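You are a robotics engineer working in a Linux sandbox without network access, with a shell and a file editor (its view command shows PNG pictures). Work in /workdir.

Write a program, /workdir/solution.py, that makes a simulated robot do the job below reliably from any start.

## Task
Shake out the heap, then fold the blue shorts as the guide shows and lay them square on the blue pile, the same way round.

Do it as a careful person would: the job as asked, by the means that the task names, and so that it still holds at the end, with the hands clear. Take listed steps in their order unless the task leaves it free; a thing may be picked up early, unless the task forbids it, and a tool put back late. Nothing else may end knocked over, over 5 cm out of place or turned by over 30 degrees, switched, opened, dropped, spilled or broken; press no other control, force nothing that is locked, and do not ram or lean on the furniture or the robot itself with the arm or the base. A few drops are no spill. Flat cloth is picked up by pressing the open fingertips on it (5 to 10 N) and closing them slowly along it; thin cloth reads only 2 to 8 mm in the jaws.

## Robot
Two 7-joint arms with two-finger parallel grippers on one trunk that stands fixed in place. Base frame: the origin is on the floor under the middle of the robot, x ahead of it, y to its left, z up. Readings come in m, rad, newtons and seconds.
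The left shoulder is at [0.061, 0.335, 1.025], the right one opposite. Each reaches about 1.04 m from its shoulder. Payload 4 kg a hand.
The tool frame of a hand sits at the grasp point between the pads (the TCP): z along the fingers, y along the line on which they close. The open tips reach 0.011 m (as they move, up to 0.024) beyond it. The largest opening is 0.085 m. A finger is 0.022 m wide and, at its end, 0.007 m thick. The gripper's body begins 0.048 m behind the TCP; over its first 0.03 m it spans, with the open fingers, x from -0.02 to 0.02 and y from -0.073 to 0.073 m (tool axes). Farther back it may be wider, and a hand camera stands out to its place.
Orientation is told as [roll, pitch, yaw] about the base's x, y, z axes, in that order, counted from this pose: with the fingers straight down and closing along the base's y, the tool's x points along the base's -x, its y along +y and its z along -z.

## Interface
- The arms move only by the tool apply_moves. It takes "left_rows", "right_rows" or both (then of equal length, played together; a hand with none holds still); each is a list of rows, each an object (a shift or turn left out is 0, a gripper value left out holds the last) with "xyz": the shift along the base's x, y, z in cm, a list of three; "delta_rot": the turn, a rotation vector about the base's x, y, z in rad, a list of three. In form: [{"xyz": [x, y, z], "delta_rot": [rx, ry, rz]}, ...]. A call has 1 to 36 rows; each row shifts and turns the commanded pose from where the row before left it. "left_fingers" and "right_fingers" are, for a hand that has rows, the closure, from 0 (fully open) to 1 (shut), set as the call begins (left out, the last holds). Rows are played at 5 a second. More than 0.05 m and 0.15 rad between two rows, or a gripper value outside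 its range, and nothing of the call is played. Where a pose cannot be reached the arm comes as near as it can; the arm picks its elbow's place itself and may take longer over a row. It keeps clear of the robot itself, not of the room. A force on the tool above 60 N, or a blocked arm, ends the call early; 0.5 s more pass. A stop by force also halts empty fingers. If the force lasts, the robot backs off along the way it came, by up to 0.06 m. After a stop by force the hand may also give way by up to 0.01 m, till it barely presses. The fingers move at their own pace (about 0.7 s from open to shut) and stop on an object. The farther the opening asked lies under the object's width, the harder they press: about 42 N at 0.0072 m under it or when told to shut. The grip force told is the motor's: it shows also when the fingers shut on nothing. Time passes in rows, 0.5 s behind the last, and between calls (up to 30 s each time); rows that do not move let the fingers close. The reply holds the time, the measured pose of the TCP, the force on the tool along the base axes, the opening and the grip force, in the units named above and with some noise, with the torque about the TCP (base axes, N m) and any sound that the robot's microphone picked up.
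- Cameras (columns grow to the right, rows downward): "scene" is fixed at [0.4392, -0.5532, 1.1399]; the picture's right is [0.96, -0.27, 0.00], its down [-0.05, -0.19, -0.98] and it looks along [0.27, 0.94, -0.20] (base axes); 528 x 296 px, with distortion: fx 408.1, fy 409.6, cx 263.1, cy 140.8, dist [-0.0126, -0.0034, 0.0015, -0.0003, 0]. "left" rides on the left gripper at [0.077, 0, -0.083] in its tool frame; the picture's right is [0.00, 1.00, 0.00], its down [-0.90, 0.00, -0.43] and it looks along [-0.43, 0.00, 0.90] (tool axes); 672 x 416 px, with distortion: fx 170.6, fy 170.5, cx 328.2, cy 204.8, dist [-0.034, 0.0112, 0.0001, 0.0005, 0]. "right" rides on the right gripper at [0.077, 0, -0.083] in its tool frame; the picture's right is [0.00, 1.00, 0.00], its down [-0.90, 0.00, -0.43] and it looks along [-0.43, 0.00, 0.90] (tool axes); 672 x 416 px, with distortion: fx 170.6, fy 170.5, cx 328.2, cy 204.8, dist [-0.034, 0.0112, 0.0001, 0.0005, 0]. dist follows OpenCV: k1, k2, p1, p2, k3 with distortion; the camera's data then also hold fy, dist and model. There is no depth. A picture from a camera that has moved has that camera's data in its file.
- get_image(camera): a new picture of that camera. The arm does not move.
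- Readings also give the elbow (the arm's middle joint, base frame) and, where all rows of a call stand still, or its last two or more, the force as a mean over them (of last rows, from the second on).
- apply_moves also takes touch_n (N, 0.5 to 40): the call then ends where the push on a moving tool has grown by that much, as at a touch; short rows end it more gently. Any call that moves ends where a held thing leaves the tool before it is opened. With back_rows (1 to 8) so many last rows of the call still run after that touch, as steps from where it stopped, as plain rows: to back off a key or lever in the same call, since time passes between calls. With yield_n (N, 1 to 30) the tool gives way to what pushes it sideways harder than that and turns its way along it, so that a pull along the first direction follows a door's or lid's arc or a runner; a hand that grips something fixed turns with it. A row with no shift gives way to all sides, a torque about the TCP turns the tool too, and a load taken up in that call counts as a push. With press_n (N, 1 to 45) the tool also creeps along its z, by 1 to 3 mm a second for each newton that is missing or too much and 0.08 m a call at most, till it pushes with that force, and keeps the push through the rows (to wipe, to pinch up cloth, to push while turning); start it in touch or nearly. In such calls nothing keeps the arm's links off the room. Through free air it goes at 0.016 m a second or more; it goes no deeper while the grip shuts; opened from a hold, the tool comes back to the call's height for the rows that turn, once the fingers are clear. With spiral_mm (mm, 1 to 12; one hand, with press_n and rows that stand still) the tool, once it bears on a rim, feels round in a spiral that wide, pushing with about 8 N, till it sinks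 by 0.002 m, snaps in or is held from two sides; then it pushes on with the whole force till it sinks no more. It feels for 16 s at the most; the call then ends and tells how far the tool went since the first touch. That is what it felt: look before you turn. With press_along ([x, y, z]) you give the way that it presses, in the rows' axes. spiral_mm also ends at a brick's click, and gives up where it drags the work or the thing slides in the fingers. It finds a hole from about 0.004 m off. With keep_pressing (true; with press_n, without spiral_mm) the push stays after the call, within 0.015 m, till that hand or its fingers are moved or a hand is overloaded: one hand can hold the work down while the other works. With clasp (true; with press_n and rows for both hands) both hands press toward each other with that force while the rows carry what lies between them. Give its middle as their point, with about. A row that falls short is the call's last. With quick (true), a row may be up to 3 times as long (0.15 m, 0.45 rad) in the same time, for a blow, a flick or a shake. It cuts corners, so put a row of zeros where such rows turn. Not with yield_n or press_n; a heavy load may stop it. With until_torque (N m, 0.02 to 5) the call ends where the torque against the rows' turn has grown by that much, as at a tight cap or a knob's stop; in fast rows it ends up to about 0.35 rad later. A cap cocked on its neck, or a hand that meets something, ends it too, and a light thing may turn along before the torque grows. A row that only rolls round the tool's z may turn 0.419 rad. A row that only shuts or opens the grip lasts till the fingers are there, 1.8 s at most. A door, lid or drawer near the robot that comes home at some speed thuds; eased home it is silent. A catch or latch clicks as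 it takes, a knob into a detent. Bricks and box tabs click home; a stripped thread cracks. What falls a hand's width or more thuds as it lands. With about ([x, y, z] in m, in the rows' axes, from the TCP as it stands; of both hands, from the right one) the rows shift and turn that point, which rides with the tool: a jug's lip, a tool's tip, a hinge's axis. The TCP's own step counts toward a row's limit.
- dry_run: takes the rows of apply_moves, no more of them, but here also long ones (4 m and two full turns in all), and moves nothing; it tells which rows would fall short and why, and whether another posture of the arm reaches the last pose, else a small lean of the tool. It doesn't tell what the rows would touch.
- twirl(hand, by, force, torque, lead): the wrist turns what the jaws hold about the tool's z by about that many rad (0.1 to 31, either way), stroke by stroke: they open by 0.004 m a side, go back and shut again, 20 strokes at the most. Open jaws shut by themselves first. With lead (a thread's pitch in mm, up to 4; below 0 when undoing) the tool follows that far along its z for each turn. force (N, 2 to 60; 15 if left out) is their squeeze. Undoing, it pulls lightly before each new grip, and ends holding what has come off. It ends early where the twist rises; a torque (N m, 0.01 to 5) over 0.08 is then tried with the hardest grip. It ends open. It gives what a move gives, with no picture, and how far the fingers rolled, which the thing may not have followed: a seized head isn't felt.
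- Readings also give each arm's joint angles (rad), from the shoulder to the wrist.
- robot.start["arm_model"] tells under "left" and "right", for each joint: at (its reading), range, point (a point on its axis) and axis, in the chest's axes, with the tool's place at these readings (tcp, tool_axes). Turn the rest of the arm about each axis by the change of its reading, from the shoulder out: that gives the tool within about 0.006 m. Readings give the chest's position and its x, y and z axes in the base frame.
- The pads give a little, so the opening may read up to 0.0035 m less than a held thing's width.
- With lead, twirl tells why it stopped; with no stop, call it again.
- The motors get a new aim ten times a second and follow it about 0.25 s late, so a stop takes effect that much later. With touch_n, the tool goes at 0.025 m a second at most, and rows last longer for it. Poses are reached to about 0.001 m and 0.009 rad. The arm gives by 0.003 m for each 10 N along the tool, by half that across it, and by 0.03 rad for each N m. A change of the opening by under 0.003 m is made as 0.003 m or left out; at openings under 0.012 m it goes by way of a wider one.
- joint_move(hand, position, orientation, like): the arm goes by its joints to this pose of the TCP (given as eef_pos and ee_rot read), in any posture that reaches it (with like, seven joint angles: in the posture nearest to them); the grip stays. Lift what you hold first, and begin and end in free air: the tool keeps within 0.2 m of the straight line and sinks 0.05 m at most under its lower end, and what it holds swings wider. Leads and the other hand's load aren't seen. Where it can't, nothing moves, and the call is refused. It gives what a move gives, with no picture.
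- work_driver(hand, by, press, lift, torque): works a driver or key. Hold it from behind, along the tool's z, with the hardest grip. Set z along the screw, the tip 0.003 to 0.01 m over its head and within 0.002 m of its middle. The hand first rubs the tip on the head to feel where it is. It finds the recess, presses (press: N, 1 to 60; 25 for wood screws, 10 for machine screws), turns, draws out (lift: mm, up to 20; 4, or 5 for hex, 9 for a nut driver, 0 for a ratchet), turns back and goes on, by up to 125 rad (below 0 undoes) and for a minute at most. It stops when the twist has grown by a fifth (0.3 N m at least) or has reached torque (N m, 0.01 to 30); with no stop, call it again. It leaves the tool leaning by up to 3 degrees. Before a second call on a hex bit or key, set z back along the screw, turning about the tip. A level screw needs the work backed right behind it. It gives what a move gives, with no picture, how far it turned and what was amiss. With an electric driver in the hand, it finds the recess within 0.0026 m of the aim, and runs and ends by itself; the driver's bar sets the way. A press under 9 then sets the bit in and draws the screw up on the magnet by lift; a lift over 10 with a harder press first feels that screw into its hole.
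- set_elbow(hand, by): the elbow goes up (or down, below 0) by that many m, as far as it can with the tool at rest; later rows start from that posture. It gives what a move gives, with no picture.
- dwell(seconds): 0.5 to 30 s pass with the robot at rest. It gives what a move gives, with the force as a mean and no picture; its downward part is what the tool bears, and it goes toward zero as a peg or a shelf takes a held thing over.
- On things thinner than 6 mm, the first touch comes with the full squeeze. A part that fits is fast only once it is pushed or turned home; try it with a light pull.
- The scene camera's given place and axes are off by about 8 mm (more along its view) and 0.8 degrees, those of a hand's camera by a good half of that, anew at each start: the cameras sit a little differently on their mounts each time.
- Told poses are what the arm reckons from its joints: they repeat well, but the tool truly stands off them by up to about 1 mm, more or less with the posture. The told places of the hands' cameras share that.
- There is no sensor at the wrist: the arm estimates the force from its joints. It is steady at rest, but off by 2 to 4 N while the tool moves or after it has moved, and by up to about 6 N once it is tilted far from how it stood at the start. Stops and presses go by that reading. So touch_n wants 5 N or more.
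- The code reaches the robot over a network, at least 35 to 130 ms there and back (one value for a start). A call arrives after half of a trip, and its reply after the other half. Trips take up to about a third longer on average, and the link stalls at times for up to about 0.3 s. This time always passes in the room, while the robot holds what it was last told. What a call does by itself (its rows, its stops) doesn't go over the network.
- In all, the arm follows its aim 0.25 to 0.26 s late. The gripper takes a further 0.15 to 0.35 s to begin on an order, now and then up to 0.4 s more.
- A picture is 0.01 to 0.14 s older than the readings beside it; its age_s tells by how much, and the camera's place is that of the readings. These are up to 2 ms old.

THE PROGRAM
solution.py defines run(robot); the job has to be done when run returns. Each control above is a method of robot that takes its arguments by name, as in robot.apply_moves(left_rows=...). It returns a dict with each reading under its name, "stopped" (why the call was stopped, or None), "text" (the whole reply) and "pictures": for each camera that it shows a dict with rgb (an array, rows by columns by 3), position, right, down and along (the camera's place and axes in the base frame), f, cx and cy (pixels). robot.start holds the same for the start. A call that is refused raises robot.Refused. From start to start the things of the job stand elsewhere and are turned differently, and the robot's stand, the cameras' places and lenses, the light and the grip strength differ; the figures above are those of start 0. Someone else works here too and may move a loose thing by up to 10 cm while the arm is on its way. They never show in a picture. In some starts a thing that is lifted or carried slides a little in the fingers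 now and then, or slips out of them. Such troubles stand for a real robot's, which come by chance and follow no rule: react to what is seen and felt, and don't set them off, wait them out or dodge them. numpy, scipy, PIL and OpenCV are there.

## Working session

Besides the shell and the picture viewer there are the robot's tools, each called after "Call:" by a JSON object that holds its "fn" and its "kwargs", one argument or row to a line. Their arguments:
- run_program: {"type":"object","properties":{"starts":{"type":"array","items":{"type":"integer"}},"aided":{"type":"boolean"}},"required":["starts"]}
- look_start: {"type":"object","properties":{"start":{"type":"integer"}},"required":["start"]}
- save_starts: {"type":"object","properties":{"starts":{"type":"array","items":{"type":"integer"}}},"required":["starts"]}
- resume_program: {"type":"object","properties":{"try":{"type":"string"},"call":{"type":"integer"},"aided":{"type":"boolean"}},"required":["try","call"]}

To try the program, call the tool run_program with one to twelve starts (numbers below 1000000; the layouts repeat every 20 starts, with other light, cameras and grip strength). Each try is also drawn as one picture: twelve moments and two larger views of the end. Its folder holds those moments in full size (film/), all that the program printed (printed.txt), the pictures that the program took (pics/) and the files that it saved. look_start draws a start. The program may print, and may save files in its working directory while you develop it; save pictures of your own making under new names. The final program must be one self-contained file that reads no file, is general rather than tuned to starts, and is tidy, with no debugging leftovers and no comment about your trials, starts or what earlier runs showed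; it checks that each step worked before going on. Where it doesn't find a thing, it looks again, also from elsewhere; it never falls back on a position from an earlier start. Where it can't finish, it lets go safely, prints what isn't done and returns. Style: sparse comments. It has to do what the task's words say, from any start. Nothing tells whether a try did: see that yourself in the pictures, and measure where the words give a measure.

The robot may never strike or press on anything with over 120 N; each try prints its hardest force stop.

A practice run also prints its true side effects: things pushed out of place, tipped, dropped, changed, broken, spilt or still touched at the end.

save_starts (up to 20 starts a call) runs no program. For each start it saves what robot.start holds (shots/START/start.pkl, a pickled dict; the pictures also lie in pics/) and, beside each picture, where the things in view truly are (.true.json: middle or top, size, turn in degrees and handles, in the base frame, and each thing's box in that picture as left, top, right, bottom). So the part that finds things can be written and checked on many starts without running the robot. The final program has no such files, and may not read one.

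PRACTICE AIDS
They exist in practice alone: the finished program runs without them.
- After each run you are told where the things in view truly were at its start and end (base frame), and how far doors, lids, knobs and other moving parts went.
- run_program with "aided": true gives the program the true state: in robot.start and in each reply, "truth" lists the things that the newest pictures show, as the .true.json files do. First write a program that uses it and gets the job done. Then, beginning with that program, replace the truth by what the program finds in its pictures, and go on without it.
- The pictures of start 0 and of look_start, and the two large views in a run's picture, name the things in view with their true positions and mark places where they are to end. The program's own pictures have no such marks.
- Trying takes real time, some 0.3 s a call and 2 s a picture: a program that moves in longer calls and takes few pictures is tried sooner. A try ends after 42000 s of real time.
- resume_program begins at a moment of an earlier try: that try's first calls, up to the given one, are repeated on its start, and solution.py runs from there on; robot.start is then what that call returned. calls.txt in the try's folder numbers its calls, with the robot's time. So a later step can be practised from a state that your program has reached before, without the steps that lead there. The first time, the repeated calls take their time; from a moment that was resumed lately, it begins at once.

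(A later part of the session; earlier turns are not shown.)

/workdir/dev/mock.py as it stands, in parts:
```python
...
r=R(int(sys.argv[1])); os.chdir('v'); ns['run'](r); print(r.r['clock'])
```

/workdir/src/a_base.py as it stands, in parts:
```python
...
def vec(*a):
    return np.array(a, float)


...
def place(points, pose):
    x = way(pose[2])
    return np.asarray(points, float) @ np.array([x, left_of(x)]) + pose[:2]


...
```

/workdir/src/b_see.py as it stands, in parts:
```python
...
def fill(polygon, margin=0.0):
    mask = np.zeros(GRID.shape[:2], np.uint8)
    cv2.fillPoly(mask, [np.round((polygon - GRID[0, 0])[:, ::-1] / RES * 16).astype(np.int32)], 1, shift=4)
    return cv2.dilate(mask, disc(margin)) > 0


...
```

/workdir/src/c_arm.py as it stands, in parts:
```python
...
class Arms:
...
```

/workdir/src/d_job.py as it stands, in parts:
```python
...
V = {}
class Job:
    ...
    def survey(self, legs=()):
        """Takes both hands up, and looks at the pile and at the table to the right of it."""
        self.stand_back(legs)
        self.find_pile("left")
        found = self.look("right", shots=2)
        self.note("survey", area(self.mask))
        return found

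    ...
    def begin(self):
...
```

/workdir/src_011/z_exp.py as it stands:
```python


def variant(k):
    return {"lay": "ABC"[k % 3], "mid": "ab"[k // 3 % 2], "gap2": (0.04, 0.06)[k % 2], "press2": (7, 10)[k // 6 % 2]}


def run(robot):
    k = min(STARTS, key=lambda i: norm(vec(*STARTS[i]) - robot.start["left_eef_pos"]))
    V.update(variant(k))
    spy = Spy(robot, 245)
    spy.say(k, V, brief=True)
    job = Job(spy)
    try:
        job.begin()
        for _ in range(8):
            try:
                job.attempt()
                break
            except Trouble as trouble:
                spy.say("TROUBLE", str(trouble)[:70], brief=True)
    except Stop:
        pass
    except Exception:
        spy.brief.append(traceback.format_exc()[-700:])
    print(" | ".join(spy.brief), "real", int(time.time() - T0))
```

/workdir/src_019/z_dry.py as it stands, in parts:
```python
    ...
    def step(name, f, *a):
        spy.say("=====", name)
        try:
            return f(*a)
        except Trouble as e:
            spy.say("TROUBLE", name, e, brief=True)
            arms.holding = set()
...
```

```bash
cd /workdir && for f in src/e_run.py src/y_dbg.py src/z_exp.py src/z_dry.py dev/mk.sh dev/mkx.sh dev/mock.py dev/lg.py dev/tv.py dev/fin.py; do echo "=== $f"; cat $f; done
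```

```text
=== src/e_run.py


def run(robot):
    job = Job(robot)
    step = job.begin
    for _ in range(MOST_STEPS):
        try:
            step = step()
        except Trouble as trouble:
            print("Trying again:", trouble)
            step = job.recover
        if step is None:
            break
    else:
        job.give_up()
    print("Not done: " + job.lack if job.lack else "The shorts lie folded on their pile.")
=== src/y_dbg.py


# ================================================================ practice wrapper
import time, traceback
STARTS = {0: [0.4039, 0.48, 1.1049], 1: [0.3021, 0.4518, 1.0529], 2: [0.4949, 0.5665, 1.0173], 3: [0.2954, 0.4555, 1.093], 4: [0.3646, 0.5072, 1.0298], 5: [0.4253, 0.5455, 1.1055], 6: [0.4376, 0.58, 1.1059], 7: [0.4379, 0.6115, 1.0493], 8: [0.415, 0.6058, 1.061], 9: [0.4703, 0.5301, 1.0746], 10: [0.5094, 0.5539, 1.0109], 11: [0.4511, 0.5976, 0.9967], 12: [0.4482, 0.489, 1.0461], 13: [0.4095, 0.5127, 1.1056], 14: [0.4457, 0.5342, 1.0975], 15: [0.4187, 0.6063, 1.0518], 16: [0.4122, 0.4725, 1.0924], 17: [0.33, 0.4812, 1.0245], 18: [0.4308, 0.5578, 1.0819], 19: [0.4559, 0.5987, 1.059]}
T0 = time.time()


class Stop(Exception):
    pass


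def short(a):
    if isinstance(a, dict):
        return {k: short(v) for k, v in a.items()}
    if isinstance(a, np.ndarray):
        return np.round(a, 3).tolist()
    if isinstance(a, (list, tuple)):
        return [short(x) for x in a]
    return round(float(a), 3) if isinstance(a, (float, np.floating)) else a


class Spy:
    def __init__(s, robot, cap):
        s.robot, s.start, s.Refused, s.n, s.cap, s.r, s.truth = robot, robot.start, robot.Refused, 0, cap, robot.start, None
        s.lines, s.brief, s.pics = [], [], 0

    def say(s, *a, brief=False):
        line = "#%d t=%.0f " % (s.n, s.r["clock"]) + " ".join(str(short(x)) for x in a)
        s.lines.append(line)
        if brief:
            s.brief.append(line[:150])
        open("log.txt", "w").write("\n".join(s.lines) + "\n")

    def __getattr__(s, name):
        def call(**kw):
            if s.r["clock"] > s.cap and name != "get_image":
                raise Stop()
            s.n += 1
            r = getattr(s.robot, name)(**kw)
            s.truth = r.get("truth") or s.truth
            if name == "get_image":
                s.pics += 1
            else:
                s.r = r
                extra = [l[:260] for l in r["text"].split("\n") if not l.startswith(("left_", "right_", "chest", "clock", "left joints", "right joints", "stops so far"))]
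                s.say("  .", name[:5], [(r[h + "_eef_pos"], round(r[h + "_gripper_width"] * 1e3, 1), np.array(r[h + "_force"]).round(), np.array(r[h + "_joint angles"]).round(1)) for h in HANDS], extra or "")
            return r
        return call


def note(self, tag, *a):
    spy = self.arms.robot
    if tag in ("hang1", "hang2", "laid2", "placed"):
        spy.get_image(camera="scene")
    t = [t for t in spy.truth or [] if t["name"] == "blue shorts"]
    spy.say(tag, 'p%d' % (spy.pics - 1), *a)
    if tag == "pile":
        spy.say("    true", [(t["centre"], t["yaw"]) for t in spy.truth or [] if t["name"].startswith("folded")])
    elif t:
        spy.say("    true", t[0]["own_corners"], t[0]["neck"], t[0]["lies_open"], t[0]["top_z"])
    if tag in ("survey", "placed"):
        spy.brief.append("@%.0f" % spy.r["clock"] + ("(%.2f)" % t[0]["lies_open"] if t and tag == "survey" else ""))


Job.note = note
=== src/z_exp.py


CAP = 300


def variant(k):
    return {"waist": "abc"[k % 3], "mid": (0.75, 1.07)[k % 2], "tilt": (0.7, 0.9)[k % 2]}


def run(robot):
    k = min(STARTS, key=lambda i: norm(vec(*STARTS[i]) - robot.start["left_eef_pos"]))
    V.update(variant(k))
    spy = Spy(robot, CAP)
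    spy.say(k, V, brief=True)
    job = Job(spy)
    step = job.begin
    try:
        for _ in range(60):
            name = getattr(step, "func", step).__name__
            spy.say("STEP", name)
            spy.brief.append(name)
            try:
                step = step()
            except Trouble as trouble:
                spy.say("TROUBLE", str(trouble)[:70], brief=True)
                step = job.recover
            if step is None:
                break
    except Stop:
        pass
    except Exception:
        spy.brief.append(traceback.format_exc()[-700:])
    print(" ".join(spy.brief), "| LACK" if job.lack else "| OK", "real", int(time.time() - T0))
=== src/z_dry.py


def run(robot):
    spy = Spy(robot, 400)
    job = Job(spy)
    arms = job.arms
    real_grip, real_pinch = Arms.grip, Arms.pinch
    Arms.has_cloth = lambda self, hand: True
    Arms.width = lambda self, hand: 0.008
    def grip(self, gaps, rows=1, **args):
        args.pop("press_n", None); args.pop("press_along", None)
        real_grip(self, gaps, rows, **args)
    def pinch(self, poses, gaps, force=7):
        poses = {h: (p + vec(0, 0, 0.004), a) for h, (p, a) in poses.items()}
        real_pinch(self, poses, gaps, force)
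    Arms.grip, Arms.pinch = grip, pinch
    real_look = Job.look
    def look(self, hand, shots=1):
        self.mask = fill(place(FOLDED, vec(0.6, -0.4, 0)))
        return True
    Job.look = look
    Job.decide = lambda self: None
    def step(name, f, *a):
        spy.say("=====", name)
        try:
            return f(*a)
        except Trouble as e:
            spy.say("TROUBLE", name, e, brief=True)
            arms.holding = set()
    k = min(STARTS, key=lambda i: norm(vec(*STARTS[i]) - robot.start["left_eef_pos"]))
    V.update({"waist": "abc"[k % 3], "mid": (0.75, 1.07)[k % 2], "tilt": (0.7, 0.9)[k % 2]})
    spy.say(k, V, brief=True)
    try:
        job.begin()
        c = job.lane()
        flat = place([[0, .18], [.25, .27], [.42, .28], [.43, .02], [.26, 0], [.43, -.02], [.42, -.2], [.25, -.2], [0, -.18]], vec(0.47, c, 0))
        job.survey()
        job.mask = fill(flat)
        nxt = step("fold1", job.fold_legs, vec(0.47, c, 0), flat[[3, 5]])
        held = nxt.args[0]
        job.mask = fill(place([[0, 0], [.26, 0], [.44, 0.02], [.43, .29], [.25, .28], [0, .175]], held))
        step("fold2", job.fold_onto_pile, held)
        step("smooth", job.smooth)
    except Stop:
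        pass
    except Exception:
        spy.brief.append(traceback.format_exc())
    print("\n".join(spy.brief))
=== dev/mk.sh
cat src/a_base.py src/b_see.py src/c_arm.py src/d_job.py src/y_dbg.py src/z_exp.py > solution.py
=== dev/mkx.sh
cat src/a_base.py src/b_see.py src/c_arm.py src/d_job.py src/y_dbg.py src/$1.py > solution.py
python3 -c "compile(open('solution.py').read(),'s','exec')"
=== dev/mock.py
import sys,pickle,numpy as np,os
from scipy.spatial.transform import Rotation as Rot
sys.path.insert(0,'dev'); import viz
ns={}; exec(compile(open('solution.py').read(),'solution.py','exec'),ns)
def L(run,nm):
    p=viz.load(run,nm)
    for k in ("position","right","down","along"): p[k]=np.array(p[k])
    return p
class R:
    class Refused(Exception): pass
    def __init__(s,i):
        s.start=pickle.load(open(f'shots/{i}/start.pkl','rb')); s.r=dict(s.start); s.r['text']='clock'; s.i=i; s.k=0
        s.pics={'right':L(f'runs/008_start{i}','002_right'),'left':L(f'runs/008_start{i}','003_left')}
        s.pics['scene']=None
    def apply_moves(s,**k):
        r=dict(s.r); n=0
        for h in ('left','right'):
            rows=k.get(h+'_rows')
            if not rows: continue
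            assert len(rows)<=36 and n in (0,len(rows)); n=len(rows)
            p=np.array(r[h+'_eef_pos']); A=Rot.from_euler('xyz',r[h+'_ee_rot'])
            for w in rows:
                d=np.array(w.get('xyz',[0,0,0]))/100; e=np.array(w.get('delta_rot',[0,0,0]))
                assert np.linalg.norm(d)<=0.15 and np.linalg.norm(e)<=0.45
                p=p+d; A=Rot.from_rotvec(e)*A
            r[h+'_eef_pos']=p.round(4).tolist(); r[h+'_ee_rot']=A.as_euler('xyz').tolist()
            if h+'_fingers' in k:
                assert 0<=k[h+'_fingers']<=1
                r[h+'_gripper_width']=max(0.004,0.085*(1-k[h+'_fingers']))
        r['clock']+=n*0.2+0.6; s.r=r; return r
    def joint_move(s,hand,position,orientation,like):
        s.r=dict(s.r); s.r[hand+'_eef_pos']=position; s.r[hand+'_ee_rot']=orientation; return s.r
    def get_image(s,camera):
        if len(sys.argv)>2 and s.r['clock']>1.5:
            seq=[(0,'left','003_left'),(8,'right','012_right'),(22,'left','025_left'),(40,'right','037_right')]
            for t,c,n in seq:
                if s.r['clock']>t: s.pics[c]=L('/workdir/runs/008_start5',n if n!='012_right' else '015_right')
            if s.r['clock']>40: s.pics['left']=L('/workdir/runs/008_start5','003_left')
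            if s.r['clock']>55: s.pics['right']=L('/workdir/runs/007_start2','055_right')
        return {'pictures':s.pics}
r=R(int(sys.argv[1])); os.chdir('v'); ns['run'](r); print(r.r['clock'])
=== dev/lg.py
import sys,re,ast,glob
f=glob.glob(f"runs/{sys.argv[1]}_start{sys.argv[2]}/**/log.txt",recursive=True)[0]
lo,hi=(int(sys.argv[3]),int(sys.argv[4])) if len(sys.argv)>3 else (0,9999)
for l in open(f):
    m=re.match(r"#(\d+) t=(\d+)   \. (\w+) (\[\[.*?\]\]\]) ?(.*)",l)
    n=int(l.split()[0][1:])
    if not lo<=n<=hi: continue
    if m:
        d=ast.literal_eval(m[4]); s=''
        for h in d: s+=' | %.3f %.3f %.3f w%.1f F%d q %s'%(*h[0],h[1],sum(x*x for x in h[2])**.5,' '.join('%.1f'%q for q in h[3]))
        e=m[5].replace("hand out of reach, approached as far as the arm can:","").replace("the arm would meet the other arm","ARM").replace("short by","")
        print('#'+m[1],m[2]+s,e[:230])
    else: print(l.strip()[:230])
=== dev/tv.py
"""tv.py RUN spec [box] [res] [cols] ; spec = start:tag[:k],... (start * = all; tag may be pN; k index or *), top views -> v/b.png"""
import sys,glob,os,re; sys.path.insert(0,'dev')
from viz import *
def pics(r): return [os.path.basename(f)[:-4] for f in sorted(glob.glob(r+'/pics/*.png')) if not os.path.basename(f).startswith('000')]
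def tags(r):
    out=[]
    for l in open(r+'/log.txt'):
        m=re.match(r"#(\d+) t=(\d+) (\w+) p(\d+) ?(.*)",l)
        if m: out.append((m[3],int(m[4]),int(m[2]),m[5]))
    return out
def runs(R,st='*'): return sorted(glob.glob(f"runs/{R}_start{st}"),key=lambda r:int(r.split('start')[1]))
if __name__=="__main__":
    R=sys.argv[1]
    box=[float(a) for a in sys.argv[3].split(',')] if len(sys.argv)>3 and sys.argv[3]!='-' else [0.38,1.0,-0.80,-0.04]
    res=float(sys.argv[4]) if len(sys.argv)>4 else 0.0017
    cols=int(sys.argv[5]) if len(sys.argv)>5 else 4
    z=float(sys.argv[6]) if len(sys.argv)>6 else 0.74
    a=[]
    for sp in sys.argv[2].split(','):
        st,tag,*k=sp.split(':')
        for r in runs(R,st):
            ps=pics(r)
            if re.fullmatch(r'p-?\d+',tag): T=[(tag,int(tag[1:]),0,'')]
            else:
                T=[t for t in tags(r) if t[0]==tag]
                if k and k[0]!='*': T=T[int(k[0]):][:1]
            for t in T:
                p=load(r,ps[t[1]])
                if 'scene' in ps[t[1]] or (len(k)>1 and k[1]=='raw'):
                    H,W=len(np.arange(box[1],box[0],-res)),len(np.arange(box[3],box[2],-res))
                    im=np.zeros((H,W,3),np.uint8); s=cv2.resize(p['rgb'][:,:,::-1],(W,int(W*p['rgb'].shape[0]/p['rgb'].shape[1]))); im[:len(s)]=s[:H]
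                else: im=ortho(p,z=z,x=box[:2],y=box[2:],res=res)
                im=cv2.convertScaleAbs(im,alpha=170/max(60,np.percentile(im.mean(2),75)))
                cv2.putText(im,f"s{r.split('start')[1]} {t[0]} p{t[1]} t{t[2]}",(40,30),0,0.55,(0,0,255),2); a.append(im)
    cols=min(cols,len(a))
    while len(a)%cols: a.append(a[0]*0)
    cv2.imwrite('v/b.png',np.vstack([np.hstack(a[i:i+cols]) for i in range(0,len(a),cols)]))
=== dev/fin.py
import sys,glob,os; sys.path.insert(0,'dev')
from viz import *
import tv
r=sys.argv[1] if '/' in sys.argv[1] else glob.glob(f'runs/{sys.argv[1]}_start*')[0]
ps=tv.pics(r); n=int(sys.argv[2]) if len(sys.argv)>2 else 6
a=[]
for nm in ps[-n:]:
    p=load(r,nm); im=p['rgb'][:,:,::-1]
    if 'scene' in nm: im=cv2.resize(im[60:,150:],(672,416),interpolation=cv2.INTER_CUBIC)
    elif p['position'][2]>1.1: im=cv2.resize(ortho(p,z=0.78,x=[0.46,0.46+0.416],y=[p['position'][1]-0.336,p['position'][1]+0.336],res=0.001),(672,416))
    else: im=cv2.resize(im[40:290,134:538],(672,416),interpolation=cv2.INTER_CUBIC)
    a.append(cv2.convertScaleAbs(np.ascontiguousarray(im),alpha=170/max(60,np.percentile(im.mean(2),75))))
while len(a)%3: a.append(a[0]*0)
cv2.imwrite('v/b.png',np.vstack([np.hstack(a[i:i+3]) for i in range(0,len(a),3)]))
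```

```bash
cd /workdir && python3 - <<'E'
import re
s=open('src/z_exp.py').read()
s=s.replace('CAP = 300','CAP = 330').replace('''{"waist": "abc"[k % 3], "mid": (0.75, 1.07)[k % 2], "tilt": (0.7, 0.9)[k % 2]}''','''{"skew": (1.0, 0.0)[k % 2], "gap1": (0.048, 0.048, 0.036, 0.036)[k % 4]}''')
open('src/z_exp.py','w').write(s)
s=open('src/z_dry.py').read()
s=s.replace('''    V.update({"waist": "abc"[k % 3], "mid": (0.75, 1.07)[k % 2], "tilt": (0.7, 0.9)[k % 2]})\n''','')
s=s.replace('''        job.survey()
        job.mask = fill(flat)
        nxt = step("fold1", job.fold_legs, vec(0.47, c, 0), flat[[3, 5]])''','''        job.survey()
        job.mask = fill(flat)
        step("spread", job.spread, vec(0.52, c, 0.1), place([[0, .18], [0, -.18]], vec(0.52, c, 0.1)))
        pose = vec(0.465, c, -0.31 - c)
        nxt = step("fold1", job.fold_legs, pose, place([[.43, .02], [.43, -.02]], pose))''')
s=s.replace("        job.begin()\n","        Arms.calibrate = lambda *a: True\n        job.begin()\n")
open('src/z_dry.py','w').write(s)
s=open('dev/mock.py').read()
s=s.replace("s.r['text']='clock';","s.r['text']='clock'; s.r['stopped']=None;")
open('dev/mock.py','w').write(s)
E
sh dev/mk.sh && timeout 500 python3 dev/mock.py 5 x 2>&1 | tail -20; sh dev/mkx.sh z_dry
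```

```text
#0 t=0 5 {'skew': 0.0, 'gap1': 0.048} begin pick_up take shake_out @65 spread @80 spread @96 spread @111 hang_by @131 spread @146 spread @161 spread @176 hang_by @196 spread @211 spread @226 spread @242 pick_up take shake_out @296 spread @311 spread @326 spread | LACK real 9
330.2
```

Call:
{"fn": "run_program", "kwargs": {
  "starts": [0,3,17,19]
}}

```text
start 0: the program ran to its end; ended at 109 s after 46 calls; force stops 0; side effects: none; picture: runs/021_start0/film.png
truly, at the start (base frame, m): blue shorts middle [0.641, 0.435, 0.767], its own corners (two of the hem, then the upper outer ends) [[0.619, 0.484, 0.736], [0.604, 0.354, 0.736], [0.617, 0.365, 0.763], [0.591, 0.42, 0.737]], the middle of its top edge [0.672, 0.358, 0.803], 21% lying open; folded blue shorts middle [0.688, -0.013, 0.759], turned -66.0 degrees; folded blue shorts middle [0.669, -0.005, 0.743], turned -67.0 degrees
truly, at the end (base frame, m): blue shorts middle [0.641, 0.435, 0.767], its own corners (two of the hem, then the upper outer ends) [[0.619, 0.484, 0.736], [0.604, 0.354, 0.736], [0.617, 0.365, 0.763], [0.591, 0.42, 0.737]], the middle of its top edge [0.672, 0.358, 0.803], 21% lying open; folded blue shorts middle [0.688, -0.013, 0.759], turned -66.0 degrees; folded blue shorts middle [0.669, -0.005, 0.743], turned -67.0 degrees
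#0 t=0 0 {}
@25
@46
@68
@109

start 3: the program ran to its end; ended at 108 s after 46 calls; force stops 0; side effects: none; picture: runs/021_start3/film.png
truly, at the start (base frame, m): blue shorts middle [0.641, 0.435, 0.767], its own corners (two of the hem, then the upper outer ends) [[0.619, 0.484, 0.736], [0.604, 0.354, 0.736], [0.617, 0.365, 0.763], [0.591, 0.42, 0.737]], the middle of its top edge [0.672, 0.358, 0.803], 21% lying open; folded blue shorts middle [0.653, -0.045, 0.759], turned -97.0 degrees; folded blue shorts middle [0.642, -0.041, 0.743], turned -98.0 degrees
truly, at the end (base frame, m): blue shorts middle [0.641, 0.435, 0.767], its own corners (two of the hem, then the upper outer ends) [[0.619, 0.484, 0.736], [0.604, 0.354, 0.736], [0.617, 0.365, 0.763], [0.591, 0.42, 0.737]], the middle of its top edge [0.672, 0.358, 0.803], 21% lying open; folded blue shorts middle [0.653, -0.045, 0.759], turned -97.0 degrees; folded blue shorts middle [0.642, -0.041, 0.743], turned -98.0 degrees
#0 t=0 3 {}
@23
@43
@64
@108

start 17: the program ran to its end; ended at 109 s after 46 calls; force stops 0; side effects: none; picture: runs/021_start17/film.png
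truly, at the start (base frame, m): blue shorts middle [0.641, 0.435, 0.767], its own corners (two of the hem, then the upper outer ends) [[0.62, 0.484, 0.736], [0.604, 0.354, 0.736], [0.617, 0.365, 0.763], [0.591, 0.42, 0.737]], the middle of its top edge [0.672, 0.358, 0.803], 21% lying open; folded blue shorts middle [0.631, 0.004, 0.759], turned -91.0 degrees; folded blue shorts middle [0.62, -0.002, 0.743], turned -92.0 degrees
truly, at the end (base frame, m): blue shorts middle [0.641, 0.435, 0.767], its own corners (two of the hem, then the upper outer ends) [[0.62, 0.484, 0.736], [0.604, 0.354, 0.736], [0.617, 0.365, 0.763], [0.591, 0.42, 0.737]], the middle of its top edge [0.672, 0.358, 0.803], 21% lying open; folded blue shorts middle [0.631, 0.004, 0.759], turned -91.0 degrees; folded blue shorts middle [0.62, -0.002, 0.743], turned -92.0 degrees
#0 t=0 17 {}
@23
@42
@65
@108

start 19: the program ran to its end; ended at 112 s after 46 calls; force stops 0; side effects: none; picture: runs/021_start19/film.png
truly, at the start (base frame, m): blue shorts middle [0.641, 0.435, 0.767], its own corners (two of the hem, then the upper outer ends) [[0.619, 0.484, 0.736], [0.604, 0.354, 0.736], [0.617, 0.365, 0.763], [0.591, 0.42, 0.737]], the middle of its top edge [0.672, 0.358, 0.803], 21% lying open; folded blue shorts middle [0.659, 0.049, 0.759], turned -99.0 degrees; folded blue shorts middle [0.65, 0.054, 0.743], turned -100.0 degrees
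truly, at the end (base frame, m): blue shorts middle [0.641, 0.435, 0.767], its own corners (two of the hem, then the upper outer ends) [[0.619, 0.484, 0.736], [0.604, 0.354, 0.736], [0.617, 0.365, 0.763], [0.591, 0.42, 0.737]], the middle of its top edge [0.672, 0.358, 0.803], 21% lying open; folded blue shorts middle [0.659, 0.049, 0.759], turned -99.0 degrees; folded blue shorts middle [0.65, 0.054, 0.743], turned -100.0 degrees
#0 t=0 19 {}
@24
@46
@68
@111
```

```bash
cd /workdir && for s in 0 3 17 19; do echo == $s; python3 dev/lg.py 021 $s 8 40 | cut -c1-330 | grep -E "=====|reach|ARM|block|stop|fold|laid" ; done; python3 dev/lg.py 021 3 8 36 | cut -c1-200
```

```text
== 0
#8 t=25 ===== spread
#16 t=46 ===== fold1
#16 t=46 fold1 p2 {'left': [0.489, -0.437], 'right': [0.87, -0.387]} {'left': 0.048, 'right': 0.085} [[-0.514, 0.85], [0.136, 0.318]]
#26 t=68 ===== fold2
#26 t=68 fold2 p4 [0.619, -0.21, 4.142] [[0.48, -0.425], [0.713, -0.584]] [0.172, 0.282, 0.442, 1.008, -0.005, -0.011, [0.0, 0.002]]
#33 t=84 laid2 p6 0.001
#35 t=90 ===== smooth
== 3
#8 t=23 ===== spread
#16 t=43 ===== fold1
#16 t=43 fold1 p2 {'left': [0.489, -0.437], 'right': [0.87, -0.387]} {'left': 0.048, 'right': 0.085} [[-0.514, 0.85], [0.136, 0.318]]
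#26 t=64 ===== fold2
#26 t=64 fold2 p4 [0.62, -0.22, 4.142] [[0.482, -0.436], [0.716, -0.592]] [0.174, 0.282, 0.441, 1.008, 0.001, -0.013, [0.001, 0.001]]
#33 t=80 laid2 p6 0.001
#35 t=87 ===== smooth
== 17
#8 t=23 ===== spread
#16 t=42 ===== fold1
#16 t=42 fold1 p2 {'left': [0.489, -0.423], 'right': [0.87, -0.379]} {'left': 0.048, 'right': 0.085} [[-0.506, 0.843], [0.096, 0.33]]
#26 t=65 ===== fold2
#26 t=65 fold2 p4 [0.62, -0.171, 4.142] [[0.482, -0.387], [0.714, -0.544]] [0.175, 0.28, 0.441, 1.008, 0.005, -0.015, [0.001, 0.0]]
#33 t=82 laid2 p6 0.004
#35 t=89 ===== smooth
== 19
#8 t=24 ===== spread
#16 t=46 ===== fold1
#16 t=46 fold1 p2 {'left': [0.489, -0.387], 'right': [0.872, -0.357]} {'left': 0.048, 'right': 0.085} [[-0.485, 0.853], [0.073, 0.314]]
#26 t=68 ===== fold2
#26 t=68 fold2 p4 [0.62, -0.13, 4.142] [[0.481, -0.346], [0.714, -0.504]] [0.172, 0.281, 0.44, 1.008, -0.0, -0.013, [0.001, 0.001]]
#33 t=84 laid2 p6 0.002
#35 t=91 ===== smooth
#8 t=23 pile p1 [0.661, -0.04, -0.137] 1.0
#8 t=23     true []
#8 t=23 survey p1 0.076
#8 t=23 ===== spread
#9 26 | 0.526 -0.274 0.767 w45.2 F2 q 0.7 1.3 -0.6 0.6 0.5 1.1 0.5 | 0.558 -0.599 0.765 w45.2 F1 q -0.1 1.0 0.7 1.4 -0.7 1.0 -0.5 
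#10 27 | 0.526 -0.274 0.768 w45.2 F2 q 0.7 1.3 -0.6 0.6 0.5 1.1 0.5 | 0.558 -0.599 0.765 w45.2 F1 q -0.1 1.0 0.7 1.4 -0.7 1.0 -0.5 
#11 29 | 0.526 -0.274 0.768 w0.0 F2 q 0.7 1.3 -0.6 0.6 0.5 1.1 0.5 | 0.558 -0.599 0.765 w0.0 F1 q -0.1 1.0 0.7 1.4 -0.7 1.0 -0.5 
#12 38 | 0.462 -0.276 0.766 w0.0 F2 q 0.8 1.3 -0.5 0.7 0.5 1.2 0.3 | 0.505 -0.602 0.767 w0.0 F1 q -0.1 0.9 0.7 1.6 -0.8 0.9 -0.3 
#13 40 | 0.462 -0.276 0.766 w45.2 F2 q 0.8 1.3 -0.5 0.7 0.5 1.2 0.3 | 0.506 -0.602 0.767 w44.9 F1 q -0.1 0.9 0.7 1.6 -0.8 0.9 -0.3 
#14 41 | 0.460 -0.273 0.879 w44.9 F1 q 0.9 1.1 -0.5 0.6 0.5 1.4 0.3 | 0.506 -0.602 0.883 w44.9 F1 q -0.1 0.8 0.9 1.5 -0.6 1.2 -0.4 
#15 43 | 0.539 -0.010 1.163 w84.8 F3 q 0.6 0.6 -0.2 0.7 0.3 1.7 -0.7 | 0.539 -0.420 1.160 w84.8 F1 q 0.2 0.3 0.6 1.2 -0.2 1.5 0.4 
#16 t=43 pile p2 [0.661, -0.04, -0.137] 1.0
#16 t=43     true []
#16 t=43 survey p2 0.076
#16 t=43 ===== fold1
#16 t=43 fold1 p2 {'left': [0.489, -0.437], 'right': [0.87, -0.387]} {'left': 0.048, 'right': 0.085} [[-0.514, 0.85], [0.136, 0.318]]
#17 46 | 0.484 -0.433 0.765 w48.0 F4 q 1.3 1.3 0.2 0.8 1.0 0.6 -1.5 | 0.865 -0.388 0.767 w84.8 F2 q -0.0 1.2 0.3 1.0 -0.7 0.6 0.7 
#18 47 | 0.484 -0.433 0.766 w48.0 F4 q 1.3 1.3 0.2 0.8 1.0 0.6 -1.5 | 0.865 -0.388 0.768 w84.8 F2 q -0.0 1.2 0.3 1.0 -0.7 0.6 0.7 
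#19 48 | 0.484 -0.433 0.766 w0.0 F4 q 1.3 1.3 0.2 0.8 1.0 0.6 -1.5 | 0.865 -0.388 0.768 w0.0 F2 q -0.0 1.2 0.3 1.0 -0.7 0.6 0.7 
#20 52 | 0.610 -0.174 1.133 w0.0 F3 q 0.5 0.7 -0.6 1.0 0.7 1.0 0.3 | 0.767 -0.521 1.134 w0.0 F4 q 0.0 0.7 0.8 0.8 -0.6 1.2 -0.6 
#21 t=52 hang1 p3
#22 58 | 0.615 -0.245 0.773 w0.0 F2 q 0.6 1.2 -0.5 1.1 1.2 0.6 0.5 | 0.416 -0.566 0.775 w0.0 F2 q -0.3 0.6 0.4 2.2 -1.6 0.2 0.0 
#23 60 | 0.615 -0.245 0.773 w30.0 F2 q 0.6 1.2 -0.5 1.1 1.2 0.6 0.5 | 0.416 -0.566 0.775 w30.0 F2 q -0.3 0.6 0.4 2.2 -1.6 0.3 0.0 
#24 62 | 0.603 -0.237 0.883 w30.0 F1 q 0.6 1.0 -0.7 1.1 1.1 0.8 0.6 | 0.410 -0.562 0.889 w30.0 F1 q 0.1 0.4 0.9 2.2 -0.8 0.5 -0.8 
#25 64 | 0.540 -0.011 1.162 w85.2 F1 q 0.6 0.6 -0.3 0.6 0.3 1.7 -0.7 | 0.540 -0.419 1.159 w84.8 F1 q 0.1 0.3 0.4 1.2 -0.2 1.5 0.3 
#26 t=64 pile p4 [0.661, -0.04, -0.137] 1.0
#26 t=64     true []
#26 t=64 survey p4 0.076
#26 t=64 ===== fold2
#26 t=64 fold2 p4 [0.62, -0.22, 4.142] [[0.482, -0.436], [0.716, -0.592]] [0.174, 0.282, 0.441, 1.008, 0.001, -0.013, [0.001, 0.001]]
#27 67 | 0.500 -0.447 0.767 w75.1 F3 q 1.1 1.4 -0.1 0.6 0.7 0.6 -0.9 | 0.687 -0.572 0.765 w74.7 F1 q -0.2 1.2 0.5 0.8 -0.5 1.2 -0.0 
#28 68 | 0.500 -0.447 0.767 w75.1 F3 q 1.1 1.4 -0.1 0.6 0.7 0.6 -0.9 | 0.687 -0.572 0.766 w74.7 F1 q -0.2 1.2 0.5 0.8 -0.5 1.2 -0.0 
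#29 70 | 0.500 -0.447 0.767 w0.0 F3 q 1.1 1.4 -0.1 0.6 0.7 0.6 -0.9 | 0.687 -0.572 0.766 w0.0 F1 q -0.2 1.2 0.5 0.8 -0.5 1.2 -0.0 
#30 74 | 0.767 0.071 1.097 w0.0 F1 q 0.2 0.9 -0.7 0.6 0.7 1.3 1.1 | 0.738 -0.154 1.098 w0.0 F1 q 0.6 0.8 0.8 0.7 -0.5 1.4 -1.8 
#31 t=74 hang2 p5 0.226 [8.0, 8.0]
#32 80 | 0.549 0.099 0.796 w0.0 F1 q 0.6 1.0 -0.2 2.3 2.5 1.2 -1.5 | 0.518 -0.125 0.795 w0.0 F3 q 1.2 1.0 0.4 2.3 -0.7 -0.8 -2.0 
#33 t=80 laid2 p6 0.001
#34 82 | 0.549 0.099 0.797 w27.6 F4 q 0.6 1.0 -0.2 2.3 2.5 1.2 -1.5 | 0.518 -0.125 0.795 w27.9 F3 q 1.2 1.0 0.4 2.3 -0.7 -0.8 -2.0 
#35 87 | 0.613 0.091 0.964 w27.9 F1 q 0.1 0.8 -0.6 1.1 0.5 1.3 1.0 | 0.582 -0.133 0.965 w27.9 F1 q 0.8 0.7 0.8 1.3 -0.5 1.2 -1.7 
#35 t=87 ===== smooth
#36 90 | 0.630 0.116 0.949 w0.0 F3 q 0.2 0.8 -0.3 1.0 0.2 1.4 -0.1 | 0.590 -0.182 0.950 w0.0 F1 q -0.2 0.8 -0.9 1.2 0.6 1.4 -0.4 
```

```bash
cd /workdir && sh dev/mk.sh && python3 -c "compile(open('solution.py').read(),'s','exec')" && rm -rf src_022 && cp -r src src_022
```

```text
(no output)
```

Call:
{"fn": "run_program", "kwargs": {
  "starts": [0,1,2,3,4,5,6,7],
  "aided": true
}}

```text
start 0: the program ran to its end; ended at 331 s after 141 calls; force stops 0; side effects: none; picture: runs/022_start0/film.png
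truly, at the start (base frame, m): blue shorts middle [0.641, 0.435, 0.767], its own corners (two of the hem, then the upper outer ends) [[0.619, 0.484, 0.736], [0.604, 0.354, 0.736], [0.617, 0.365, 0.763], [0.591, 0.42, 0.737]], the middle of its top edge [0.672, 0.358, 0.803], 21% lying open; folded blue shorts middle [0.688, -0.013, 0.759], turned -66.0 degrees; folded blue shorts middle [0.669, -0.005, 0.743], turned -67.0 degrees
truly, at the end (base frame, m): blue shorts middle [0.676, -0.418, 0.739], its own corners (two of the hem, then the upper outer ends) [[0.952, -0.653, 0.744], [0.871, -0.114, 0.754], [0.438, -0.253, 0.744], [0.489, -0.626, 0.745]], the middle of its top edge [0.451, -0.442, 0.742], 88% lying open; folded blue shorts middle [0.688, -0.013, 0.759], turned -66.0 degrees; folded blue shorts middle [0.669, -0.005, 0.743], turned -67.0 degrees
#0 t=0 0 {'skew': 1.0, 'gap1': 0.048} begin pick_up take shake_out @113(0.50) take shake_out @163(0.64) hang_by @194(0.72) spread @218(0.89) spread @238(0.89) fold_legs @254(0.88) spread @277(0.88) hang_by @308(0.77) spread @331(0.88) spread | LACK real 3910

start 1: the program ran to its end; ended at 332 s after 178 calls; force stops 0; side effects: none; picture: runs/022_start1/film.png
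truly, at the start (base frame, m): blue shorts middle [0.641, 0.435, 0.767], its own corners (two of the hem, then the upper outer ends) [[0.62, 0.484, 0.736], [0.604, 0.354, 0.736], [0.617, 0.365, 0.763], [0.591, 0.42, 0.737]], the middle of its top edge [0.672, 0.358, 0.803], 21% lying open; folded blue shorts middle [0.639, -0.03, 0.759], turned -91.0 degrees; folded blue shorts middle [0.628, -0.035, 0.743], turned -92.0 degrees
truly, at the end (base frame, m): blue shorts middle [0.635, -0.006, 0.777], its own corners (two of the hem, then the upper outer ends) [[0.707, -0.14, 0.78], [0.644, -0.155, 0.768], [0.807, -0.053, 0.777], [0.787, -0.072, 0.779]], the middle of its top edge [0.797, 0.105, 0.767], 31% lying open
#0 t=0 1 {'skew': 0.0, 'gap1': 0.048} begin pick_up take shake_out @112(0.61) spread @136(0.88) fold_legs @166(0.45) fold_onto_pile smooth @209 take_off_pile #92 t=218 TROUBLE a pinch caught no cloth recover @223(0.31) pick_up take_off_pile #105 t=235 TROUBLE a pinch caught no cloth recover @239(0.31) pick_up take_off_pile #118 t=253 TROUBLE a pinch caught no cloth recover @258(0.31) pick_up take_off_pile #131 t=270 TROUBLE a pinch caught no cloth recover @276(0.31) pick_up take_off_pile #144 t=289 TROUBLE a pinch caught no cloth recover @293(0.31) pick_up take_off_pile #157 t=307 TROUBLE a pinch caught no cloth recover @311(0.31) pick_up take_off_pile #170 t=325 TROUBLE a pinch caught no cloth recover @329(0.31) pick_up take_off_pile | LACK real 3080

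start 2: the program ran to its end; ended at 333 s after 137 calls; force stops 0; side effects: keep shorts is still touched; picture: runs/022_start2/film.png
truly, at the start (base frame, m): blue shorts middle [0.641, 0.435, 0.767], its own corners (two of the hem, then the upper outer ends) [[0.62, 0.484, 0.736], [0.604, 0.354, 0.736], [0.617, 0.365, 0.763], [0.591, 0.42, 0.737]], the middle of its top edge [0.672, 0.358, 0.803], 21% lying open; folded blue shorts middle [0.668, 0.08, 0.759], turned -83.0 degrees; folded blue shorts middle [0.659, 0.079, 0.743], turned -84.0 degrees
truly, at the end (base frame, m): blue shorts middle [0.674, -0.351, 0.74], its own corners (two of the hem, then the upper outer ends) [[0.909, -0.093, 0.752], [0.922, -0.589, 0.751], [0.464, -0.543, 0.737], [0.453, -0.185, 0.742]], the middle of its top edge [0.433, -0.363, 0.746], 88% lying open; folded blue shorts middle [0.668, 0.08, 0.759], turned -83.0 degrees; folded blue shorts middle [0.659, 0.079, 0.743], turned -84.0 degrees
#0 t=0 2 {'skew': 1.0, 'gap1': 0.036} begin pick_up take shake_out @116(0.62) take shake_out @166(0.58) take shake_out @217(0.59) hang_by @244(0.74) spread @267(0.91) spread @293(0.92) spread @314(0.91) fold_legs @329(0.88) hang_by | LACK real 3926

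start 3: the program ran to its end; ended at 336 s after 134 calls; force stops 0; side effects: keep shorts is still touched; picture: runs/022_start3/film.png
truly, at the start (base frame, m): blue shorts middle [0.641, 0.435, 0.767], its own corners (two of the hem, then the upper outer ends) [[0.619, 0.484, 0.736], [0.604, 0.354, 0.736], [0.617, 0.365, 0.763], [0.591, 0.42, 0.737]], the middle of its top edge [0.672, 0.358, 0.803], 21% lying open; folded blue shorts middle [0.653, -0.045, 0.759], turned -97.0 degrees; folded blue shorts middle [0.642, -0.041, 0.743], turned -98.0 degrees
truly, at the end (base frame, m): blue shorts middle [0.656, -0.443, 0.744], its own corners (two of the hem, then the upper outer ends) [[0.87, -0.692, 0.745], [0.889, -0.213, 0.739], [0.474, -0.251, 0.737], [0.472, -0.614, 0.748]], the middle of its top edge [0.454, -0.442, 0.736], 77% lying open; folded blue shorts middle [0.653, -0.045, 0.759], turned -97.0 degrees
#0 t=0 3 {'skew': 0.0, 'gap1': 0.036} begin pick_up take shake_out @113(0.57) take shake_out @168(0.59) hang_by @194(0.70) spread @217(0.79) spread @240(0.79) spread @263(0.81) hang_by @289(0.75) spread @316(0.86) spread | LACK real 3872

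start 4: the program ran to its end; ended at 331 s after 143 calls; force stops 0; side effects: keep shorts is still touched; picture: runs/022_start4/film.png
truly, at the start (base frame, m): blue shorts middle [0.641, 0.435, 0.767], its own corners (two of the hem, then the upper outer ends) [[0.619, 0.484, 0.736], [0.604, 0.354, 0.736], [0.617, 0.365, 0.763], [0.591, 0.42, 0.737]], the middle of its top edge [0.672, 0.358, 0.803], 21% lying open; folded blue shorts middle [0.658, -0.049, 0.759], turned -99.0 degrees; folded blue shorts middle [0.649, -0.044, 0.743], turned -100.0 degrees
truly, at the end (base frame, m): blue shorts middle [0.65, -0.419, 0.743], its own corners (two of the hem, then the upper outer ends) [[0.874, -0.149, 0.739], [0.879, -0.719, 0.75], [0.473, -0.601, 0.737], [0.478, -0.237, 0.737]], the middle of its top edge [0.431, -0.417, 0.738], 75% lying open; folded blue shorts middle [0.658, -0.049, 0.759], turned -99.0 degrees
#0 t=0 4 {'skew': 1.0, 'gap1': 0.048} begin pick_up take shake_out #20 t=49 TROUBLE the cloth left the fingers recover @51(0.37) pick_up take shake_out #37 t=92 TROUBLE the cloth left the fingers recover @95(0.23) pick_up take shake_out @153(0.52) take shake_out @202(0.56) hang_by @231(0.71) spread @252(0.87) spread @272(0.87) spread @294(0.85) hang_by @325(0.77) spread | LACK real 3792

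start 5: the program ran to its end; ended at 331 s after 136 calls; force stops 0; side effects: none; picture: runs/022_start5/film.png
truly, at the start (base frame, m): blue shorts middle [0.641, 0.435, 0.767], its own corners (two of the hem, then the upper outer ends) [[0.619, 0.484, 0.736], [0.604, 0.354, 0.736], [0.617, 0.365, 0.763], [0.591, 0.42, 0.737]], the middle of its top edge [0.672, 0.358, 0.803], 21% lying open; folded blue shorts middle [0.667, 0.056, 0.759], turned -82.0 degrees; folded blue shorts middle [0.659, 0.055, 0.743], turned -83.0 degrees
truly, at the end (base frame, m): blue shorts middle [0.675, -0.377, 0.739], its own corners (two of the hem, then the upper outer ends) [[0.915, -0.657, 0.75], [0.906, -0.084, 0.745], [0.463, -0.188, 0.738], [0.465, -0.571, 0.742]], the middle of its top edge [0.449, -0.382, 0.737], 91% lying open; folded blue shorts middle [0.667, 0.056, 0.759], turned -82.0 degrees; folded blue shorts middle [0.659, 0.055, 0.743], turned -83.0 degrees
#0 t=0 5 {'skew': 0.0, 'gap1': 0.048} begin pick_up take shake_out @112(0.57) spread @138(0.92) spread @161(0.91) spread @184(0.91) hang_by @215(0.79) spread @236(0.92) spread @257(0.92) spread @278(0.90) hang_by @309(0.80) spread | LACK real 3859

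start 6: the program ran to its end; ended at 332 s after 164 calls; force stops 0; side effects: keep shorts is still touched; picture: runs/022_start6/film.png
truly, at the start (base frame, m): blue shorts middle [0.641, 0.435, 0.767], its own corners (two of the hem, then the upper outer ends) [[0.62, 0.484, 0.736], [0.604, 0.354, 0.736], [0.617, 0.365, 0.763], [0.591, 0.42, 0.737]], the middle of its top edge [0.672, 0.358, 0.803], 21% lying open; folded blue shorts middle [0.682, -0.024, 0.759], turned -81.0 degrees; folded blue shorts middle [0.673, -0.023, 0.743], turned -82.0 degrees
truly, at the end (base frame, m): blue shorts middle [0.674, -0.009, 0.779], its own corners (two of the hem, then the upper outer ends) [[0.78, -0.127, 0.776], [0.705, -0.139, 0.768], [0.818, -0.016, 0.804], [0.821, -0.039, 0.767]], the middle of its top edge [0.812, 0.114, 0.783], 32% lying open; folded blue shorts middle [0.682, -0.024, 0.759], turned -81.0 degrees; folded blue shorts middle [0.674, -0.023, 0.743], turned -82.0 degrees
#0 t=0 6 {'skew': 1.0, 'gap1': 0.036} begin pick_up take shake_out @112(0.49) hang_by @142(0.65) spread @164(0.90) spread @187(0.88) fold_legs @211(0.46) fold_onto_pile smooth @254 take_off_pile #114 t=265 TROUBLE a pinch caught no cloth recover @269(0.32) pick_up take_off_pile #127 t=283 TROUBLE a pinch caught no cloth recover @287(0.32) pick_up take_off_pile #140 t=301 TROUBLE a pinch caught no cloth recover @305(0.32) pick_up take_off_pile #153 t=317 TROUBLE a pinch caught no cloth recover @322(0.32) pick_up take_off_pile | LACK real 3567

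start 7: the program ran to its end; ended at 330 s after 134 calls; force stops 0; side effects: keep shorts is still touched; picture: runs/022_start7/film.png
truly, at the start (base frame, m): blue shorts middle [0.641, 0.435, 0.767], its own corners (two of the hem, then the upper outer ends) [[0.619, 0.484, 0.736], [0.604, 0.354, 0.736], [0.617, 0.365, 0.763], [0.591, 0.42, 0.737]], the middle of its top edge [0.672, 0.358, 0.803], 21% lying open; folded blue shorts middle [0.668, 0.022, 0.759], turned -94.0 degrees; folded blue shorts middle [0.656, 0.02, 0.743], turned -95.0 degrees
truly, at the end (base frame, m): blue shorts middle [0.676, -0.415, 0.742], its own corners (two of the hem, then the upper outer ends) [[0.884, -0.649, 0.747], [0.906, -0.183, 0.761], [0.465, -0.217, 0.741], [0.47, -0.594, 0.739]], the middle of its top edge [0.457, -0.413, 0.737], 83% lying open; folded blue shorts middle [0.668, 0.022, 0.759], turned -94.0 degrees; folded blue shorts middle [0.656, 0.02, 0.743], turned -95.0 degrees
#0 t=0 7 {'skew': 0.0, 'gap1': 0.036} begin pick_up take shake_out @111(0.58) hang_by @142(0.67) spread @166(0.90) spread @192(0.85) spread @218(0.80) hang_by @250(0.76) spread @276(0.83) spread @299(0.82) spread @325(0.83) pick_up take | LACK real 3868
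```

```bash
cd /workdir && python3 dev/tv.py 022 '0:survey:3,0:survey:4,0:survey:5,1:survey:1,2:survey:4,2:survey:5,2:survey:6,2:survey:7,5:survey:1,5:survey:2,5:survey:3,5:survey:5' 0.38,1.02,-0.80,-0.02 0.0017 4; for s in 0 1 2 5; do grep -E "^#[0-9]+ t=[0-9]+ (waist|nowaist|fold1|fold2|placed|span)" runs/022_start$s/log.txt | cut -c1-260; echo; done
```

```text
#36 t=98 span p7 0.467
#44 t=113 waist p10 [0.661, -0.544, 0.401] 0.775 [[0.047, 0.113], [0.042, -0.179]] False None [[0.353, 0.26], [0.181, -0.239]]
#58 t=148 span p12 0.573
#66 t=163 nowaist p15 0.213
#71 t=180 span p15 0.576
#79 t=194 waist p18 [0.452, -0.416, -0.05] 0.942 [[0.004, 0.184], [0.006, -0.193]] True [[0.282, -0.002], [0.282, -0.002]] [[0.428, 0.325], [0.441, -0.331]]
#89 t=218 waist p21 [0.451, -0.441, 0.154] 1.0 [[0.002, 0.19], [0.01, -0.185]] True [[0.451, 0.034], [0.457, -0.051]] [[0.466, 0.284], [0.47, -0.293]]
#99 t=238 waist p24 [0.454, -0.445, 0.133] 1.0 [[0.004, 0.195], [0.01, -0.185]] True [[0.449, 0.036], [0.446, -0.03]] [[0.462, 0.288], [0.467, -0.27]]
#99 t=238 fold1 p24 {'left': [0.478, -0.442], 'right': [0.875, -0.386]} {'left': 0.048, 'right': 0.085} [[-0.477, 0.864], [0.088, 0.326]]
#108 t=254 waist p27 [0.45, -0.447, 0.113] 0.994 [[0.017, 0.18], [0.027, -0.178]] True None [[0.471, 0.269], [0.491, -0.227]]
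#118 t=277 waist p30 [0.455, -0.445, 0.148] 1.0 [[0.005, 0.191], [0.013, -0.178]] True [[0.446, 0.025], [0.45, -0.047]] [[0.465, 0.269], [0.452, -0.289]]
#118 t=277 nowaist p30 1.0
#123 t=293 span p30 0.576
#131 t=308 waist p33 [0.424, -0.44, 0.041] 0.925 [[0.015, 0.189], [0.008, -0.171]] True [[0.288, -0.01], [0.288, -0.01]] [[0.465, 0.284], [0.453, -0.315]]
#141 t=331 waist p36 [0.456, -0.446, 0.111] 1.0 [[0.003, 0.189], [0.018, -0.179]] True [[0.442, 0.041], [0.451, -0.029]] [[0.452, 0.283], [0.471, -0.265]]

#36 t=97 span p7 0.546
#44 t=112 waist p10 [0.593, -0.508, 0.151] 0.999 [[0.003, 0.182], [0.004, -0.188]] True None [[0.39, 0.324], [0.264, -0.275]]
#54 t=136 waist p13 [0.472, -0.431, 0.009] 0.947 [[-0.011, 0.175], [0.003, -0.189]] True [[0.417, 0.025], [0.417, -0.032]] [[0.452, 0.262], [0.419, -0.264]]
#54 t=136 fold1 p13 {'left': [0.496, -0.431], 'right': [0.867, -0.431]} {'left': 0.048, 'right': 0.085} [[-0.503, 0.84], [-0.018, 0.324]]
#67 t=166 fold2 p17 [0.621, -0.206, 4.142] [[0.5, -0.423], [0.714, -0.568]] [0.168, 0.259, 0.482, 0.954, -0.103, 0.043, [-0.009, 0.003]]
#87 t=209 placed p22 [0.03, 0.002, -0.005, -0.01, -0.002, -0.004, -0.009, -0.003] 0.983

#36 t=102 span p7 0.514
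#44 t=116 waist p10 [0.549, -0.355, -0.27] 0.726 [[-0.041, 0.082], [0.056, -0.166]] False [[0.286, 0.032], [0.286, 0.032]] [[0.255, 0.333], [0.385, -0.161]]
#56 t=151 span p11 0.557
#64 t=166 waist p14 [0.714, -0.637, 0.033] 0.841 [[-0.109, 0.191], [0.159, -0.07]] False None [[0.192, 0.581], [0.249, -0.049]]
#76 t=202 span p15 0.568
#84 t=217 nowaist p18 0.173
#89 t=229 span p18 0.574
#97 t=244 waist p21 [0.456, -0.375, 0.01] 1.0 [[0.005, 0.18], [0.006, -0.182]] True [[0.286, 0.001], [0.286, 0.001]] [[0.454, 0.314], [0.432, -0.283]]
#107 t=267 waist p24 [0.46, -0.362, 0.08] 1.0 [[0.009, 0.185], [0.012, -0.18]] True [[0.445, 0.044], [0.454, -0.032]] [[0.466, 0.28], [0.467, -0.27]]
#117 t=293 waist p27 [0.448, -0.362, 0.01] 1.0 [[0.008, 0.187], [0.014, -0.182]] True [[0.439, 0.042], [0.45, -0.034]] [[0.456, 0.292], [0.457, -0.28]]
#127 t=314 waist p30 [0.442, -0.363, 0.052] 1.0 [[0.022, 0.19], [0.014, -0.182]] True [[0.432, 0.028], [0.448, -0.031]] [[0.457, 0.281], [0.456, -0.276]]
#127 t=314 fold1 p30 {'left': [0.466, -0.362], 'right': [0.86, -0.343]} {'left': 0.036, 'right': 0.085} [[-0.493, 0.845], [0.19, 0.333]]
#136 t=329 waist p33 [0.435, -0.364, 0.081] 0.991 [[0.035, 0.178], [0.018, -0.176]] True None [[0.489, 0.235], [0.471, -0.259]]
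#136 t=329 nowaist p33 0.991

#36 t=97 span p7 0.499
#44 t=112 waist p10 [0.61, -0.412, 0.02] 1.0 [[-0.002, 0.181], [0.01, -0.187]] True [[0.274, -0.01], [0.274, -0.01]] [[0.314, 0.31], [0.296, -0.251]]
#54 t=138 waist p13 [0.454, -0.364, -0.02] 1.0 [[0.005, 0.187], [0.0, -0.194]] True [[0.453, 0.042], [0.454, -0.031]] [[0.462, 0.292], [0.467, -0.258]]
#64 t=161 waist p16 [0.452, -0.374, -0.03] 1.0 [[0.008, 0.18], [0.01, -0.193]] True [[0.454, 0.057], [0.459, -0.034]] [[0.455, 0.304], [0.469, -0.267]]
#74 t=184 waist p19 [0.452, -0.372, -0.0] 1.0 [[0.015, 0.18], [0.01, -0.193]] True [[0.449, 0.048], [0.456, -0.044]] [[0.454, 0.3], [0.456, -0.275]]
#74 t=184 nowaist p19 1.0
#79 t=200 span p19 0.576
#87 t=215 waist p22 [0.414, -0.378, 0.02] 0.713 [[0.014, 0.182], [0.009, -0.184]] True [[0.29, -0.0], [0.29, -0.0]] [[0.471, 0.298], [0.462, -0.298]]
#97 t=236 waist p25 [0.458, -0.377, -0.0] 1.0 [[0.008, 0.186], [0.01, -0.187]] True [[0.457, 0.056], [0.456, -0.044]] [[0.464, 0.306], [0.469, -0.28]]
#107 t=257 waist p28 [0.454, -0.375, -0.02] 1.0 [[0.014, 0.183], [0.012, -0.189]] True [[0.451, 0.054], [0.45, -0.041]] [[0.458, 0.305], [0.463, -0.279]]
#117 t=278 waist p31 [0.452, -0.373, 0.02] 1.0 [[0.017, 0.181], [0.009, -0.189]] True [[0.448, 0.052], [0.448, -0.041]] [[0.452, 0.306], [0.459, -0.284]]
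#117 t=278 nowaist p31 1.0
#122 t=293 span p31 0.576
#130 t=309 waist p34 [0.416, -0.372, -0.03] 0.912 [[0.009, 0.18], [0.018, -0.185]] True [[0.292, 0.007], [0.292, 0.007]] [[0.456, 0.314], [0.476, -0.291]]
```

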